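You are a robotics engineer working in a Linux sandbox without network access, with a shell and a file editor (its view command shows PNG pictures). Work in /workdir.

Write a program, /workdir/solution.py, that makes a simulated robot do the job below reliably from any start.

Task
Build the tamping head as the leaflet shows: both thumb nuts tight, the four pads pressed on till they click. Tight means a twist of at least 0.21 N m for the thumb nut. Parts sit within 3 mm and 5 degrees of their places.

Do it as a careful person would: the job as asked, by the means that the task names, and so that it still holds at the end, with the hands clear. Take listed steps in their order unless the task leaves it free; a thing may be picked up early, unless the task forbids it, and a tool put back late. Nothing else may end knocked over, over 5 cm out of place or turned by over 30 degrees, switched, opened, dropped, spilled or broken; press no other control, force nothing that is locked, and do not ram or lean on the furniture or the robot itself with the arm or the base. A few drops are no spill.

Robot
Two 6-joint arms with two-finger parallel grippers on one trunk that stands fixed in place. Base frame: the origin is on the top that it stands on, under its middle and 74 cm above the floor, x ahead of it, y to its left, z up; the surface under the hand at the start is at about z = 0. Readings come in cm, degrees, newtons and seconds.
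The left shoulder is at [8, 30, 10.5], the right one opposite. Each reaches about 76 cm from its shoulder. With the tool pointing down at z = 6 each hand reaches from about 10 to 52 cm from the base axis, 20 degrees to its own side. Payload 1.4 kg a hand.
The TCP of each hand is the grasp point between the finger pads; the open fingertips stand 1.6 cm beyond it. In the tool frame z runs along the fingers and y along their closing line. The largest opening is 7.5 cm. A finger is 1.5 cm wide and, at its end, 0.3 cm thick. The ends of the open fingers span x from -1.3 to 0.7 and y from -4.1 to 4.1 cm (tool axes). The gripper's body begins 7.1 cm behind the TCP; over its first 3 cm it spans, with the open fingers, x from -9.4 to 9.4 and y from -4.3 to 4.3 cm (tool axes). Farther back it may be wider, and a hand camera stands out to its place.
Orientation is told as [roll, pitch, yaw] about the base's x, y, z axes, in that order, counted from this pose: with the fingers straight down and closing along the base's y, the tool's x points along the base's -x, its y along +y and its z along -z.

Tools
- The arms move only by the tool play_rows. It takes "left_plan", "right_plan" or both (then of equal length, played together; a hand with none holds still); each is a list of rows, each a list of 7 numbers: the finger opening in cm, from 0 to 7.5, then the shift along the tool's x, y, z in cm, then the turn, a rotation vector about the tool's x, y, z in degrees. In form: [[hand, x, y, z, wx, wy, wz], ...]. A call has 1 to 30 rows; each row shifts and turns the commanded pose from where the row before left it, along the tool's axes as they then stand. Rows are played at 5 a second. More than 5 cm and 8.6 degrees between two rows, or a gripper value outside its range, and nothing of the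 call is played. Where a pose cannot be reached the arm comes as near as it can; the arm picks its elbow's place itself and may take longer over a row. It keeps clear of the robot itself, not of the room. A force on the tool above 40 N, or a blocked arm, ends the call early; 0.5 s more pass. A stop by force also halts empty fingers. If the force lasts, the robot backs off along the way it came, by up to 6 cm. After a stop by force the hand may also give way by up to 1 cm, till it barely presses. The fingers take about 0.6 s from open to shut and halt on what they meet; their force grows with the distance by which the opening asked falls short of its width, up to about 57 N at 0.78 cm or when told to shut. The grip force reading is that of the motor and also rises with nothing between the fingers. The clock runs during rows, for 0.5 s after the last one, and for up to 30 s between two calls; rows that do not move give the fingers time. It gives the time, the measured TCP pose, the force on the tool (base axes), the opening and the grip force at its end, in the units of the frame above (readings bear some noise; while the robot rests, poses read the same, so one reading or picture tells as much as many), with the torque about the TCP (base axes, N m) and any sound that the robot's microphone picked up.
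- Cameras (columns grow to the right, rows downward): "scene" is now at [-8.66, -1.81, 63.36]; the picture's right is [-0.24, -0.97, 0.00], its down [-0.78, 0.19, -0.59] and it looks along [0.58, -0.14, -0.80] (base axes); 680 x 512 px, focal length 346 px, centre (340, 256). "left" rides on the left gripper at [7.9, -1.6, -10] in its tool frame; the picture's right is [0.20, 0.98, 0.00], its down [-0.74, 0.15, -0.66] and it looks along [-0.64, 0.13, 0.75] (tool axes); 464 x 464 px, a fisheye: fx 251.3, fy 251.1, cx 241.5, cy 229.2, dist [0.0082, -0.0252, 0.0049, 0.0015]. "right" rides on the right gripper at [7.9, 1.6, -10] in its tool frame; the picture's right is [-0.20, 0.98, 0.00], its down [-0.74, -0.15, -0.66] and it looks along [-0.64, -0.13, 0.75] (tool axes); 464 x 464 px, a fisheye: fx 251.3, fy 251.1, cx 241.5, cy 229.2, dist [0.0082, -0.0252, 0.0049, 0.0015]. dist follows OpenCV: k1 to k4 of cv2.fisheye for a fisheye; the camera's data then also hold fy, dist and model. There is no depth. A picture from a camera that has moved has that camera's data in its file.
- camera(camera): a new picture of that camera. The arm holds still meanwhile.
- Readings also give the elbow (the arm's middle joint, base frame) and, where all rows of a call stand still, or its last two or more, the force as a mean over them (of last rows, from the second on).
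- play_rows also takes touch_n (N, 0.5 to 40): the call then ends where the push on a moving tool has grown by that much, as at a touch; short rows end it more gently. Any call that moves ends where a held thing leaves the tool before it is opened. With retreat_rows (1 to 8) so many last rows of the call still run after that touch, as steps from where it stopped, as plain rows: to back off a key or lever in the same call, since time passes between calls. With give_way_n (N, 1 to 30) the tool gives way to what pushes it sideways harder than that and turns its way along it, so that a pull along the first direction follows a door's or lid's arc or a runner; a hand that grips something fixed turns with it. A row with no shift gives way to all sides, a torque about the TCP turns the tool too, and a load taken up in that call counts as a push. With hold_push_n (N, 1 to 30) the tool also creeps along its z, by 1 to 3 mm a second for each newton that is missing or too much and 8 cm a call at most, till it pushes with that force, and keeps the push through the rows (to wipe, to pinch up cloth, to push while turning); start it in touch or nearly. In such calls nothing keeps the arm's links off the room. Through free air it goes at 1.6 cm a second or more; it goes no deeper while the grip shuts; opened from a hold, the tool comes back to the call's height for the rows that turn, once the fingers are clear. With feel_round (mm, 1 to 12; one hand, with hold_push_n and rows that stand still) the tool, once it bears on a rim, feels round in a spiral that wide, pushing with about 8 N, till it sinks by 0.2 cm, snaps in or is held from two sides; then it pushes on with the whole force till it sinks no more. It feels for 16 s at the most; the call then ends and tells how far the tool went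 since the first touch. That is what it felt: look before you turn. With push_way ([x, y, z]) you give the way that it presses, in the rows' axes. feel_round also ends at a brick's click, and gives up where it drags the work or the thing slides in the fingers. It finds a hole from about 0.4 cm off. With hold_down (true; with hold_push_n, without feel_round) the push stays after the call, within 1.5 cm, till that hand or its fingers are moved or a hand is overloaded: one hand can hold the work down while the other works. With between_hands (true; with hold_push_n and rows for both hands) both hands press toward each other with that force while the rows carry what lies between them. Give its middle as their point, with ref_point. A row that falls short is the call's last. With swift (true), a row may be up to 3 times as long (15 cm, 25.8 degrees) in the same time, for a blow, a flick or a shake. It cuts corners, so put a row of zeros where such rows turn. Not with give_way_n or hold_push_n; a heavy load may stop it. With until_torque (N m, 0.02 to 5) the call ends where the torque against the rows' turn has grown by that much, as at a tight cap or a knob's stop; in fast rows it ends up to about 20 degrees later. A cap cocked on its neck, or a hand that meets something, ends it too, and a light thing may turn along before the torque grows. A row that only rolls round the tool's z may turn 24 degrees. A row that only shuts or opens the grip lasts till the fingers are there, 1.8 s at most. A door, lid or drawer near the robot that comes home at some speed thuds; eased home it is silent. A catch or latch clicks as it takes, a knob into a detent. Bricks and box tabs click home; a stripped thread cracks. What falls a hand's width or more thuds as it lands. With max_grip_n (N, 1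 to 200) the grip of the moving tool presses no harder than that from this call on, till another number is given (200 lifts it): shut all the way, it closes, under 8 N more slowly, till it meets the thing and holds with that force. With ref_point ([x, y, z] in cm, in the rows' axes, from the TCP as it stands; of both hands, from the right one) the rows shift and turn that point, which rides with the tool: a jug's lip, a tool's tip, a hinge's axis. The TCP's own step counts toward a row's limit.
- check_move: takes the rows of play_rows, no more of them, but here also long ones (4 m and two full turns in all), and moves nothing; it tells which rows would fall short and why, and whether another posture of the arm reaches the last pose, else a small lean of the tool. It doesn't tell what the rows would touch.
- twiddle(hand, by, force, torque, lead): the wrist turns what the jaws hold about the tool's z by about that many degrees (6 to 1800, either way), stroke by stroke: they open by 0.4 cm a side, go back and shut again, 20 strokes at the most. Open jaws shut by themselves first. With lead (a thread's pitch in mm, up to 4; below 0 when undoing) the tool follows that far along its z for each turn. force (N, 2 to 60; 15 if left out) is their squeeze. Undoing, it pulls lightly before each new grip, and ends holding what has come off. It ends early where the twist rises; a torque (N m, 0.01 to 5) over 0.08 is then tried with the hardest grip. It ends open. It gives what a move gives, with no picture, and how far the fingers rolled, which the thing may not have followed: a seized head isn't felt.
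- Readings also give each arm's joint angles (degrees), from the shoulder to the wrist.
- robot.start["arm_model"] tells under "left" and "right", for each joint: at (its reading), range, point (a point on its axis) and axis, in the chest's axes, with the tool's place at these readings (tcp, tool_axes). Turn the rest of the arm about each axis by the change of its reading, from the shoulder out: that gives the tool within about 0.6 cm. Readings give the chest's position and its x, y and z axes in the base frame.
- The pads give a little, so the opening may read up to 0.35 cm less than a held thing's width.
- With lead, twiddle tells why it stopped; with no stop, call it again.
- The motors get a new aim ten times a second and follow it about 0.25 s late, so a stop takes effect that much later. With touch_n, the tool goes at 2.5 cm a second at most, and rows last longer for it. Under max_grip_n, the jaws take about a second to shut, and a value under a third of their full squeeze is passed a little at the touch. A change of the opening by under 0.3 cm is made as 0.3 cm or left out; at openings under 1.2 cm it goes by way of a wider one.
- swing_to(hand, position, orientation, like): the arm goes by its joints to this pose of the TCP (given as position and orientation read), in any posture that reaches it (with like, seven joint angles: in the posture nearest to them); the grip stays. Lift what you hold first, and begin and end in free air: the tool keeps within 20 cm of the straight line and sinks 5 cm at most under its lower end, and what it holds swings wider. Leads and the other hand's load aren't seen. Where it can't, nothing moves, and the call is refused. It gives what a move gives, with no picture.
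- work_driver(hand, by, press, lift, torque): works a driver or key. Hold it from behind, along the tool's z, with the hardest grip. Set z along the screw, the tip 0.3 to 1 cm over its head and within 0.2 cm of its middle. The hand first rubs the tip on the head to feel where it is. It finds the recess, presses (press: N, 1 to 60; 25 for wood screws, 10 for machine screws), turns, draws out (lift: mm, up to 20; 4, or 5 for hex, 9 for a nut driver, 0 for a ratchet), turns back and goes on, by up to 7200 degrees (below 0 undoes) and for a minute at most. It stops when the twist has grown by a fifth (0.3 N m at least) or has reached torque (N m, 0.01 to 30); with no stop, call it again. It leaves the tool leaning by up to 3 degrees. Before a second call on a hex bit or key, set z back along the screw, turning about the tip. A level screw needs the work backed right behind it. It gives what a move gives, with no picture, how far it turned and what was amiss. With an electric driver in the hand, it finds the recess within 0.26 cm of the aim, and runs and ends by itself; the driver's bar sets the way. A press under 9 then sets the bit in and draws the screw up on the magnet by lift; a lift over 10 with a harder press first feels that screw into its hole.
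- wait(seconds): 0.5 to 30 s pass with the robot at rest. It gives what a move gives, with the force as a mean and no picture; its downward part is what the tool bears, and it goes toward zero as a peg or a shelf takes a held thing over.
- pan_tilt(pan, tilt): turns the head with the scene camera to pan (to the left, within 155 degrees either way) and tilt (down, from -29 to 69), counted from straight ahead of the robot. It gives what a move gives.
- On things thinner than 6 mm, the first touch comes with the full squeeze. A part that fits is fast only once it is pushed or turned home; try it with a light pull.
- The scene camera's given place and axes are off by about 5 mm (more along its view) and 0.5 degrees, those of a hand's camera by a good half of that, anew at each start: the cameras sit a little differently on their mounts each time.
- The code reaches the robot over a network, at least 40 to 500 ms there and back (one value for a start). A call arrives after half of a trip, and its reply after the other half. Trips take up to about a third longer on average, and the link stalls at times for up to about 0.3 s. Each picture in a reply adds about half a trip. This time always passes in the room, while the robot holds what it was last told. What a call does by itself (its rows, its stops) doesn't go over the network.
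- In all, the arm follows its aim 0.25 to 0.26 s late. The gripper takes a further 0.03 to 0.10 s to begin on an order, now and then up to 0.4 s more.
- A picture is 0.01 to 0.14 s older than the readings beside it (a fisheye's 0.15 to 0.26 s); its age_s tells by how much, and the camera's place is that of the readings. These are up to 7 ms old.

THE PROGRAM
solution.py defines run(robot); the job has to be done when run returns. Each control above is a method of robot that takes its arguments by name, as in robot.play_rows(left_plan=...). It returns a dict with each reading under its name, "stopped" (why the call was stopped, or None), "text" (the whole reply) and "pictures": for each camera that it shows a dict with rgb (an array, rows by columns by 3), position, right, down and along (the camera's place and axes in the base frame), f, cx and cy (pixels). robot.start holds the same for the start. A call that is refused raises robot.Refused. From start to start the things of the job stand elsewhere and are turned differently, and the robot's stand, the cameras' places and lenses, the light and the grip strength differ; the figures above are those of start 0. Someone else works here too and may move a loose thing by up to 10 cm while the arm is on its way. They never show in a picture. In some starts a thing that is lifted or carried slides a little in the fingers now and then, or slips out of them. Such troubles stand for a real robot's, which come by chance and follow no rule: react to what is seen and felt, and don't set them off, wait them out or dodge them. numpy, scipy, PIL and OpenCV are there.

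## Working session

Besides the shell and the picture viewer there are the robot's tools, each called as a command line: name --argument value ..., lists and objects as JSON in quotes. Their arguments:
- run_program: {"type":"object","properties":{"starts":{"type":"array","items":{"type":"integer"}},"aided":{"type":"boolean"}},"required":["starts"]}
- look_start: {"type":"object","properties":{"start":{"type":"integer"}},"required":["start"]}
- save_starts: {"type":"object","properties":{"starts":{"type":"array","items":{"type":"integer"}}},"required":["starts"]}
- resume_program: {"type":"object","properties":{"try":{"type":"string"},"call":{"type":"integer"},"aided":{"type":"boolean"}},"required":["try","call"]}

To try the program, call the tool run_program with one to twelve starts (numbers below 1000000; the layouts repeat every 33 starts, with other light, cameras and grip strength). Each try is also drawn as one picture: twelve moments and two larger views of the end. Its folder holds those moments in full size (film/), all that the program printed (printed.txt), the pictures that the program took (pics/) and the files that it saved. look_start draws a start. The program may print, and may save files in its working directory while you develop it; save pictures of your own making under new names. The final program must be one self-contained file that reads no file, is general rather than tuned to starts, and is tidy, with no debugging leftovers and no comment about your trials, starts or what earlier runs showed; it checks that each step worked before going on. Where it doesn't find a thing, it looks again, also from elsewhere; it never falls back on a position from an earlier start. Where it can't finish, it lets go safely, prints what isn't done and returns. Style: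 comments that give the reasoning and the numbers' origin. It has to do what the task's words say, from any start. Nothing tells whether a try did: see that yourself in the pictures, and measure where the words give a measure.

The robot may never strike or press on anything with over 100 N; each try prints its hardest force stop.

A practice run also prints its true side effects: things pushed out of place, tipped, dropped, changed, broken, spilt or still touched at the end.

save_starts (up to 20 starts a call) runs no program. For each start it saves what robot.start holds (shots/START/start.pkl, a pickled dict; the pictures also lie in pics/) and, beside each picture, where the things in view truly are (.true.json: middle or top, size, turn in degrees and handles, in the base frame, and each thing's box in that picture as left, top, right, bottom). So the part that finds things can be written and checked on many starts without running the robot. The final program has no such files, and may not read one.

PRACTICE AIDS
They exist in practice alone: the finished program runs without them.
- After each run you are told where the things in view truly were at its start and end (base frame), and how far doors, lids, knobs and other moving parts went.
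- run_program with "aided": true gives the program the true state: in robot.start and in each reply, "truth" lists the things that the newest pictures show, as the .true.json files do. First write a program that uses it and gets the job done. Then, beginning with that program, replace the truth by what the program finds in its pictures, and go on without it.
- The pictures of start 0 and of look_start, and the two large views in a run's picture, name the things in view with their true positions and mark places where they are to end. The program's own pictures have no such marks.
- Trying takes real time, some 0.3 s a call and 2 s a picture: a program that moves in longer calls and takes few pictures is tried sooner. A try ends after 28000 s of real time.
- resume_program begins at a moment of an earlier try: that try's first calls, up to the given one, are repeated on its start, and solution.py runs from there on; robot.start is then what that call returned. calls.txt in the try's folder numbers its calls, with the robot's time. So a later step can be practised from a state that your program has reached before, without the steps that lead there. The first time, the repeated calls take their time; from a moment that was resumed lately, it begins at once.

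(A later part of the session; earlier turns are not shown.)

```bash
cd /workdir && ls && wc -l src/*.py && cat build.sh && cat e6.py
```

```text
__pycache__
build.sh
cal_lib.py
dev.py
dry.py
e1.py
e2.py
e3.py
e4.py
e5.py
e6.py
fits.pkl
furn.pkl
mont.py
old
olddev.py
patch.py
pics
probe.pkl
runs
shots
solution.py
spots.pkl
src
src_030
start0
t.py
t2.py
tail.py
v
   151 src/1_geometry.py
   184 src/2_parts.py
   161 src/3_sight.py
   103 src/3b_spot.py
   125 src/4_linkage.py
   235 src/5_arm.py
   102 src/6_belief.py
   166 src/7_plan.py
   221 src/8_bench.py
   291 src/8b_handling.py
   266 src/9_job.py
  2005 total
#!/bin/bash
# build.sh -> final solution.py ; build.sh exp.py -> with the dev harness and an experiment
cd /workdir
if [ -n "$1" ]; then cat src/[0-9]*.py tail.py "$@" > solution.py; else cat src/[0-9]*.py | grep -v '#DBG$' > solution.py; fi
python -m py_compile solution.py
def main(robot):
    job=Job(robot)
    for a in job.arms: a.anchor()
    try: job.survey()
    finally: mark(job,'survey')
```

```bash
cd /workdir && cat src/1_geometry.py src/2_parts.py src/3_sight.py
```

```text
"""Builds the tamping head as its leaflet shows.

Order: four barrels onto the manifold's spigots, four piston rods into the barrels, the guide
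plate over rods and studs, two thumb nuts tight, four pads pressed on.

The scene camera finds the parts roughly. Each arm then learns the errors of its readings by
looking at the manifold, and every grasp and every joining is aimed with the hand's camera, by
fitting the known outlines of the parts to the edges in the picture.

Units: cm, degrees, newtons. A pose is a 4 x 4 matrix. A part's own frame has its origin in the
middle of its foot and z up; for the manifold and the plate, x runs along the length.
"""
import itertools

import cv2
import numpy as np
from scipy.spatial import ConvexHull
from scipy.spatial.transform import Rotation

X, Y, Z = np.eye(3)
DOWN = np.diag([-1.0, 1.0, -1.0])  # the tool's axes at orientation [0, 0, 0]


class Trouble(Exception):
    """A step did not work out."""


# ---------------------------------------------------------------------------- geometry

def pose(turn=(0, 0, 0), place=(0, 0, 0)):
    """A pose from a rotation vector in degrees, or poses from rotation matrices, and a position."""
    turn = np.asarray(turn, float)
    if turn.ndim == 1:
        turn = cv2.Rodrigues(np.radians(turn))[0]
    result = np.zeros(np.broadcast_shapes(turn.shape[:-2], np.shape(place)[:-1]) + (4, 4))
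    result[..., :3, :3], result[..., :3, 3], result[..., 3, 3] = turn, place, 1
    return result


def shift(x=0.0, y=0.0, z=0.0):
    return pose(np.eye(3), (x, y, z))


def turns(axis, angles):
    """Rotation matrices about one axis."""
    skew, angles = np.cross(np.eye(3), axis), np.radians(angles)[..., None, None]
    return np.eye(3) + np.sin(angles) * skew + (1 - np.cos(angles)) * (skew @ skew)


def rotated(turn, vectors):
    return np.einsum('...ij,...j->...i', turn, vectors)


def inv(frame):
    back = np.swapaxes(frame[..., :3, :3], -1, -2)
    return pose(back, -rotated(back, frame[..., :3, 3]))


def carry(frame, points):
    """Points given in a frame (or in each of many), expressed in that frame's parent."""
    origin = frame[:3, 3] if frame.ndim == 2 else frame[..., None, :3, 3]
    return np.asarray(points, float) @ np.swapaxes(frame[..., :3, :3], -1, -2) + origin


def to_pose(step):
    """A step is a shift and a rotation vector, six numbers."""
    return pose(step[3:], step[:3])


def to_step(frame):
    turn = Rotation.from_matrix(frame[..., :3, :3]).as_rotvec(degrees=True)
    return np.concatenate([frame[..., :3, 3], turn], -1)


def squared_up(axes):
    """The rotation nearest to three axes that were read with rounding."""
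    return Rotation.from_matrix(np.transpose(axes)).as_matrix()


def turned_about(frame, turn, point):
    """The frame after a turn (base axes) about a point."""
    return pose(turn, point) @ shift(*-np.asarray(point)) @ frame


def heading(vector):
    return np.degrees(np.arctan2(vector[1], vector[0]))


def angle_about(axis, start, end):
    """The turn about an axis that takes one direction to the side of another."""
    along = (start * axis).sum(-1) * (end * axis).sum(-1)
    return np.degrees(np.arctan2((np.cross(start, end) * axis).sum(-1), (start * end).sum(-1) - along))


def wrap(angle):
    return (angle + 180) % 360 - 180


def length(vectors):
    return np.linalg.norm(vectors, axis=-1)


def unit(vectors):
    return vectors / (length(vectors)[..., None] + 1e-12)


def circle(count):
    angle = np.arange(count) * 2 * np.pi / count
    return np.c_[np.cos(angle), np.sin(angle), np.zeros(count)]


def box(xs, ys, zs):
    return np.array(list(itertools.product(xs, ys, zs)), float)


def drum(radius, low, high, x=0.0):
    return np.vstack([circle(12) * radius * 1.02 + (x, 0, z) for z in (low, high)])


class Solid:
    """A convex body, for clearances and for what hides what in a picture."""

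    def __init__(self, corners, planes=None):
        self.corners = np.asarray(corners, float)
        if planes is None:
            planes = np.unique(ConvexHull(self.corners).equations.round(5), axis=0)
        self.planes = planes

    def at(self, frame):
        return Solid(carry(frame, self.corners), self.planes @ inv(frame))

    def distance(self, points):
        """Negative inside; beside a corner it errs on the small side."""
        return (points @ self.planes[:, :3].T + self.planes[:, 3]).max(-1)

    def hides(self, eye, points, margin):
        """Whether the body, grown by margin, lies between the eye and each point."""
        start = self.planes[:, :3] @ eye + self.planes[:, 3] - margin
        rate = (points - eye) @ self.planes[:, :3].T + 1e-12
        cut = -start / rate
        enter = np.where(rate < 0, cut, 0).max(1)
        leave = np.where(rate > 0, cut, 1).min(1)
        return np.maximum(enter, 0) < np.minimum(leave, 1)


def hidden(solids, eye, points, margin=0.1):
    result = np.zeros(len(points), bool)
    for solid in solids:
        result |= solid.hides(eye, points, margin)
    return result


# ---------------------------------------------------------------------------- the parts

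# Sizes as measured on the parts.
PORTS = (-9.0, -3.0, 3.0, 9.0)  # spigots, and the plate's bushes, along the manifold
STUDS = (-13.8, 13.8)
DECK = 2.4  # the manifold's top face
SPIGOT_TOP = 3.05
STUD_TOP = 9.9
BARREL_TOP = DECK + 5.0
ROD_TOP = SPIGOT_TOP + 7.6
PLATE_TOP = BARREL_TOP + 1.2

# Colour weights on the balanced picture. Each is high on the inside of an edge, and scaled so
# that a clear edge drops by 2 or more.
LIGHT = np.array([1, 0, 0]) / 25  # metal and white; the mat has little red
STEEL = np.array([0, 0, 1]) / 22  # the same, where it borders on orange
DARK = np.array([0, -1, 0]) / 15
BLUE = np.array([-0.6, -0.4, 1]) / 11
BRASS = np.array([0.6, 0.4, -1]) / 14
ORANGE = np.array([1, -0.6, -0.4]) / 14

# An outline is a table of edge samples: point, tangent, outward direction, colour weight.


def straight(start, end, outward, colour, spacing=0.3):
    start, end = np.array(start, float), np.array(end, float)
    count = max(2, int(length(end - start) / spacing))
    points = start + np.outer((np.arange(count) + 0.5) / count, end - start)
    rest = np.r_[(end - start) / length(end - start), outward, colour]
    return np.c_[points, np.tile(rest, (count, 1))]


def ring(radius, z, colour, x=0.0, count=32):
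    out = circle(count)
    return np.c_[out * radius + (x, 0, z), np.cross(Z, out), out, np.tile(colour, (count, 1))]


def near(edges, eye):
    return edges[((eye - edges[:, :3]) * edges[:, 6:9]).sum(1) > 0]


def far(edges, eye):
    return edges[((eye - edges[:, :3]) * edges[:, 6:9]).sum(1) <= 0]


def flanks(radius, low, high, colour, eye, x=0.0, spacing=0.25):
    """The two sides of an upright cylinder as the eye sees them."""
    towards = (eye - (x, 0, 0)) * (1, 1, 0)
    share = min(radius / max(length(towards), 1e-6), 1.0)
    towards /= max(length(towards), 1e-6)
    sides = [towards * share + sign * np.sqrt(1 - share ** 2) * np.cross(Z, towards) for sign in (1, -1)]
    return np.vstack([straight(out * radius + (x, 0, low), out * radius + (x, 0, high), out, colour, spacing)
                      for out in sides])


def silhouette(radius, low, high, colour, eye):
    top, foot = ring(radius, high, colour), ring(radius, low, colour)
    if eye[2] < low:
        top, foot = foot, top
    return np.vstack([far(top, eye), near(foot, eye), flanks(radius, low, high, colour, eye)])


def rectangle(half_x, half_y, z, colour):
    return np.vstack(
        [straight((-half_x, s * half_y, z), (half_x, s * half_y, z), s * Y, colour, 0.4) for s in (1, -1)]
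        + [straight((s * half_x, -half_y, z), (s * half_x, half_y, z), s * X, colour, 0.25) for s in (1, -1)])


def manifold_outline(eye):
    holes = [ring(0.2, SPIGOT_TOP, -LIGHT, x, 10) for x in PORTS]
    tips = [ring(0.39, STUD_TOP, LIGHT, x, 12) for x in STUDS]
    return np.vstack([rectangle(15.5, 2.83, DECK, LIGHT)] + holes + tips)


def barrel_outline(eye):
    return silhouette(1.58, 0.0, 4.95, BLUE, eye)


def mouth_outline(eye):
    """Of a barrel on the manifold only the rim is true; the bright metal eats into its other edges."""
    return far(ring(1.6, 5.0, BLUE), eye)


def tip_outline(eye):
    """A piston rod's chamfered tip and the dark groove under it."""
    return np.vstack([near(ring(0.59, 7.45, LIGHT, count=20), eye), far(ring(0.48, 7.6, LIGHT, count=20), eye),
                      near(ring(0.59, 7.06, LIGHT, count=12), eye)])


def rod_outline(eye):
    piston = ring(1.21, 1.5, STEEL)
    shank = Solid(drum(0.6, 1.5, 7.6))  # it mirrors its surroundings and shows no edge of its own
    return np.vstack([piston[~shank.hides(eye, piston[:, :3], 0.05)], near(ring(1.26, 0.6, ORANGE), eye),
                      tip_outline(eye)])


def plate_outline(eye):
    top, foot = rectangle(15.5, 2.2, 1.2, DARK), rectangle(15.5, 2.2, 0.0, DARK)
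    bushes = [ring(radius, 1.2, sign * LIGHT, x, 20) for x in PORTS for radius, sign in ((0.97, 1), (0.62, -1))]
    return np.vstack([far(top, eye), near(foot, eye)] + bushes)


def nut_outline(eye):
    return np.vstack([silhouette(1.48, 0.7, 1.7, BRASS, eye), ring(0.4, 1.7, -BRASS, count=16)])


def pad_outline(eye):
    return np.vstack([silhouette(2.1, 1.18, 2.5, LIGHT, eye), near(ring(2.1, 2.5, LIGHT), eye)])


def holder_outline(eye):
    return np.vstack([far(rectangle(9.4, 2.2, 1.6, DARK), eye), near(rectangle(9.4, 2.2, 0.0, DARK), eye)])


def leaflet_outline(eye):
    """The front edge, and the sides as far up as the mat lies behind them."""
    return np.vstack([straight((-20, 0, 0), (20, 0, 0), -Y, LIGHT, 0.5)]
                     + [straight((s * 21, 0.7, 2), (s * 21, 5.5, 10), s * X, LIGHT, 0.5) for s in (1, -1)])


def column(radius, heights):
    return [(0, 0, z, radius) for z in heights]


class Kind:
    """bodies: its convex pieces. balls: a cover of it (x, y, z, radius) for when it is carried.
    width and grip: how wide it is between the fingers, and how high above its foot they pinch it.
    weight: in newtons. symmetry: after how many degrees of yaw it looks the same; 0 if it is round."""

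    def __init__(self, name, outline, bodies, balls=(), width=None, grip=None, weight=None, symmetry=0):
        self.name, self.outline, self.balls, self.symmetry = name, outline, np.array(balls), symmetry
        self.width, self.grip, self.weight = width, grip, weight
        self.solids = [Solid(corners) for corners in bodies]


MANIFOLD = Kind('manifold', manifold_outline,
                [box((-15.5, 15.5), (-2.8, 2.8), (0, DECK)), box((-9.7, 9.7), (-3.4, 3.4), (0, 1.7))]
                + [drum(0.4, DECK, STUD_TOP, x) for x in STUDS], symmetry=180)
BARREL = Kind('barrel', barrel_outline, [drum(1.6, 0, 5.0)], column(1.8, (1.3, 2.5, 3.7)), 3.2, 3.2, 0.4)
ROD = Kind('piston rod', rod_outline, [drum(1.25, 0, 1.5), drum(0.6, 1.5, 7.6)],
           column(1.3, [0.9]) + column(0.7, (2.5, 4, 5.5, 7)), 1.2, 6.1, 0.7)
PLATE = Kind('guide plate', plate_outline, [box((-15.5, 15.5), (-2.2, 2.2), (0, 1.2))],
             np.c_[box(np.linspace(-15, 15, 21), (-1.6, 1.6), [0.6]), np.full(42, 0.8)], 4.4, 1.1, 4.2, 180)
NUT = Kind('thumb nut', nut_outline, [drum(1.5, 0.65, 1.7), drum(0.8, 0, 0.65)], column(1.5, [1.2]), 3.0, 1.35, 0.6)
PAD = Kind('pad', pad_outline, [drum(2.1, 1.1, 2.5), drum(1.2, 0, 1.1)], column(2.1, [1.8]), 4.2, 1.7, 0.3)

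# Things to keep clear of, with a margin for how roughly they are found. The leaflet's frame lies in
# the middle of its front edge; it leans back along y by 30 degrees, and the wall stands 22 cm behind that edge.
HOLDER = Kind('piston holder', holder_outline, [box((-9.7, 9.7), (-2.5, 2.5), (0, 1.8))], symmetry=180)
CARTON = Kind('carton', None, [box((-9.5, 9.5), (-7.5, 7.5), (0, 9))], symmetry=180)
LEAFLET = Kind('leaflet', leaflet_outline,
               [np.vstack([box((-22.5, 22.5), (-1.2, 21), [0]), box((-22.5, 22.5), (14.2, 18), [27.5])]),
                box((-150, 150), (20, 60), (0, 150))], symmetry=360)


class Thing:
    def __init__(self, kind, frame, doubt=1.0):
        self.kind, self.frame, self.doubt = kind, frame, doubt  # doubt: how far off it may stand, one deviation

    @property
    def place(self):
        return self.frame[:3, 3]

    def solids(self, parent=np.eye(4)):
        return [solid.at(parent @ self.frame) for solid in self.kind.solids]


def joint_outline(things):
    """The outline of several things, without the edges that they hide from each other."""
    solids = [thing.solids() for thing in things]

    def outline(eye):
        tables = []
        for thing, own in zip(things, solids):
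            own_outline = mouth_outline if thing.kind is BARREL else thing.kind.outline
            edges = own_outline(carry(inv(thing.frame), eye))
            turn = thing.frame[:3, :3].T
            edges = np.c_[carry(thing.frame, edges[:, :3]), edges[:, 3:6] @ turn, edges[:, 6:9] @ turn, edges[:, 9:]]
            others = [solid for group in solids if group is not own for solid in group]
            tables.append(edges[~hidden(others, eye, edges[:, :3])])
        return np.vstack(tables)
    return outline


# ---------------------------------------------------------------------------- pictures

MAT_GREEN = 94  # the mat's green in a well exposed picture
EDGE_NOISE = 0.9  # px; well above the scatter, as neighbouring samples share their errors


def deviations(*sizes):
    return np.diag(np.square(sizes))


class View:
    """A picture with its lens, its brightness evened out by that of the green mat."""

    def __init__(self, picture):
        self.frame = pose(squared_up([picture['right'], picture['down'], picture['along']]), picture['position'])
        self.focal = np.array([picture['f'], picture.get('fy', picture['f'])])
        self.centre = np.array([picture['cx'], picture['cy']]) - 0.5
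        self.fisheye = picture.get('dist')
        self.blockers = []  # solids in the base frame that may stand in the way
        image = np.asarray(picture['rgb'], np.float32)
        red, green, blue = cv2.split(cv2.blur(image, (5, 5)) + 1)
        mat = (green > red + 10) & (green > 1.12 * red) & (green > 0.95 * blue)
        self.image = image * float(np.clip(MAT_GREEN / np.median(green[mat]), 0.8, 1.35)) if mat.sum() > 500 else image

    def bend(self, angle):
        square, k = angle ** 2, self.fisheye
        return 1 + square * (k[0] + square * (k[1] + square * (k[2] + square * k[3])))

    def pixels(self, points):
        """Pixels of points in the base frame."""
        local = carry(inv(self.frame), points)
        if self.fisheye is None:
            return local[..., :2] / np.maximum(local[..., 2:], 1e-3) * self.focal + self.centre
        off = length(local[..., :2]) + 1e-9
        angle = np.arctan2(off, local[..., 2])
        scale = angle * self.bend(np.minimum(angle, 1.3)) / off
        return local[..., :2] * scale[..., None] * self.focal + self.centre

    def on_level(self, pixels, z):
        """Where the rays of these pixels meet the height z (far away if they never do)."""
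        flat = (np.asarray(pixels, float) - self.centre) / self.focal
        forward = np.ones(flat.shape[:-1])
        if self.fisheye is not None:
            angle = off = length(flat) + 1e-9
            for _ in range(6):
                angle = off / self.bend(angle)
            flat, forward = flat * (np.sin(angle) / off)[..., None], np.cos(angle)
        ray = np.concatenate([flat, forward[..., None]], -1) @ self.frame[:3, :3].T
        return self.eye + ray * (z - self.eye[2]) / np.minimum(ray[..., 2:], -1e-3)

    @property
    def eye(self):
        return self.frame[:3, 3]

    def shows(self, points, border=4):
        pixels = self.pixels(points)
        inside = ((pixels > border) & (pixels < np.array(self.image.shape[1::-1]) - border)).all(-1)
        if self.fisheye is not None:  # the lens's image circle ends 62 degrees off its axis
            inside &= length(pixels - self.centre) < 268 - border
        return inside & ~hidden(self.blockers, self.eye, points)

    def colours(self, pixels):
        """Colours at an array of pixels (two or more leading axes); NaN outside the picture."""
        grid = np.asarray(pixels, np.float32).reshape(-1, pixels.shape[-2], 2)
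        found = cv2.remap(self.image, grid[..., 0], grid[..., 1], cv2.INTER_LINEAR, borderValue=[np.nan] * 4)
        return found.reshape(pixels.shape[:-1] + (3,))

    def visible(self, frame, outline):
        edges = outline(carry(inv(frame), self.eye))
        return edges[self.shows(carry(frame, edges[:, :3]))]

    def drawn(self, frame, edges):
        """The pixels of an outline's samples, and their outward normals in the picture."""
        pixels = self.pixels(carry(frame, edges[:, :3]))
        along = self.pixels(carry(frame, edges[:, :3] + 0.01 * edges[:, 3:6])) - pixels
        out = self.pixels(carry(frame, edges[:, :3] + 0.01 * edges[:, 6:9])) - pixels
        normals = along[:, ::-1] * (1, -1) / (length(along)[:, None] + 1e-12)
        return pixels, normals * np.sign((normals * out).sum(1))[:, None]

    def rates(self, frame, points):
        """How the pixels of points move with a step of their frame: points x 2 x 6."""
        pixels = self.pixels(carry(frame, points))
        return np.stack([(self.pixels(carry(frame @ to_pose(step), points)) - pixels) / 1e-3
                         for step in np.eye(6) * 1e-3], -1)

    def edges_near(self, pixels, normals, colours, reach):
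        """For each sample the edge of its colour within reach: its pixel and its strength."""
        steps = np.arange(-reach - 1.5, reach + 1.51, 0.5)
        across = pixels[:, None] + steps[:, None] * normals[:, None]
        aside = (normals[:, ::-1] * (0.8, -0.8))[:, None]
        profile = sum(self.colours(across + k * aside) for k in (-1, 0, 1)) / 3
        change = np.nan_to_num(profile[:, :-4] - profile[:, 4:])
        drop = (change * colours[:, None]).sum(-1)
        steps, each = steps[2:-2], np.arange(len(pixels))
        peaks = drop[:, 1:-1] * (drop[:, 1:-1] >= drop[:, :-2]) * (drop[:, 1:-1] > drop[:, 2:])
        best = np.argmax(peaks * np.exp(-0.5 * (steps[1:-1] / reach) ** 2), 1) + 1
        before, top, after = (drop[each, best + k] for k in (-1, 0, 1))
        offset = steps[best] + np.clip(0.25 * (before - after) / np.minimum(before - 2 * top + after, -1e-6), -0.5, 0.5)
        return pixels + offset[:, None] * normals, peaks[each, best - 1]

    def search(self, frame, outline, spread):
        """Coarse to fine, the pose whose outline meets the most edges. spread is the covariance
        of the step, in its own frame, that takes frame to the true pose."""
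        root, reach, strayed = np.linalg.cholesky(spread), np.inf, np.zeros(6)
        while reach > 2.3:
            edges = self.visible(frame, outline)
            if len(edges) < 8:
                break
            edges = edges[np.linspace(0, len(edges) - 1, min(len(edges), 120)).astype(int)]
            pixels, normals = self.drawn(frame, edges)
            rates = self.rates(frame, edges[:, :3]) @ root
            squares, axes = np.linalg.eigh(np.einsum('npk,npl->kl', rates, rates) / len(edges))
            sizes = np.sqrt(np.maximum(squares, 1e-9))  # px for one deviation along each axis
            widths = np.minimum(3 * sizes, reach)
            gauge = 1.5  # half the px between tries, widened till there are few enough of them
            while np.prod(2 * np.round(widths / gauge / 2) + 1) > 15000:
                gauge *= 1.1
            counts = np.round(widths / gauge / 2)
            grid = np.meshgrid(*(np.arange(-n, n + 1) * 2 * gauge / size for n, size in zip(counts, sizes)))
            steps = np.stack(grid, -1).reshape(-1, 6) @ axes.T
            moved = pixels + (steps @ rates.reshape(-1, 6).T).reshape(len(steps), -1, 2)
            change = self.colours(moved - 1.3 * gauge * normals) - self.colours(moved + 1.3 * gauge * normals)
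            score = np.clip(np.nan_to_num(np.einsum('snc,nc->sn', change, edges[:, 9:])), -1, 2.5).mean(1)
            best = steps[np.argmax(score - 0.012 * ((strayed + steps) ** 2).sum(1))]
            frame, strayed, reach = frame @ to_pose(root @ best), strayed + best, min(reach / 2, 3 * gauge) * (gauge > 1.5)
        return frame

    def find(self, expected, outline, spread):
        return self.fit(expected, outline, spread, self.search(expected, outline, spread), (6, 4, 3, 2, 2))

    def fit(self, expected, outline, spread, start=None, reaches=(4, 3, 2, 2)):
        """Fits an outline to the picture's edges, held towards expected by spread."""
        prior = np.linalg.inv(spread)
        frame = expected if start is None else start
        edges = self.visible(frame, outline)
        if len(edges) < 8:
            return Fit(expected, spread, 0, 0.0)
        for reach in reaches:
            pixels, normals = self.drawn(frame, edges)
            found, strength = self.edges_near(pixels, normals, edges[:, 9:], reach)
            rates = np.einsum('npk,np->nk', self.rates(frame, edges[:, :3]), normals)
            for power in (1, 1, 2, 2):
                miss = ((found - self.pixels(carry(frame, edges[:, :3]))) * normals).sum(1)
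                weight = np.clip(strength - 0.7, 0, 1) / (1 + (miss / (0.35 * reach)) ** 2) ** power / EDGE_NOISE ** 2
                knowledge = prior + rates.T @ (rates * weight[:, None])
                pull = rates.T @ (weight * miss) - prior @ to_step(inv(expected) @ frame)
                frame = frame @ to_pose(np.linalg.solve(knowledge, pull))
        met = (strength > 1) & (abs(miss) < 1)
        return Fit(frame, np.linalg.inv(knowledge), met.sum(), met.mean())


class Fit:
    """A fitted pose, its covariance, and how many (and what share) of the samples met an edge."""

    def __init__(self, frame, covariance, count, share):
        self.frame, self.covariance, self.count, self.share = frame, covariance, count, share

    def good(self, share=0.5, count=15):
        return bool(self.share >= share and self.count >= count)
```

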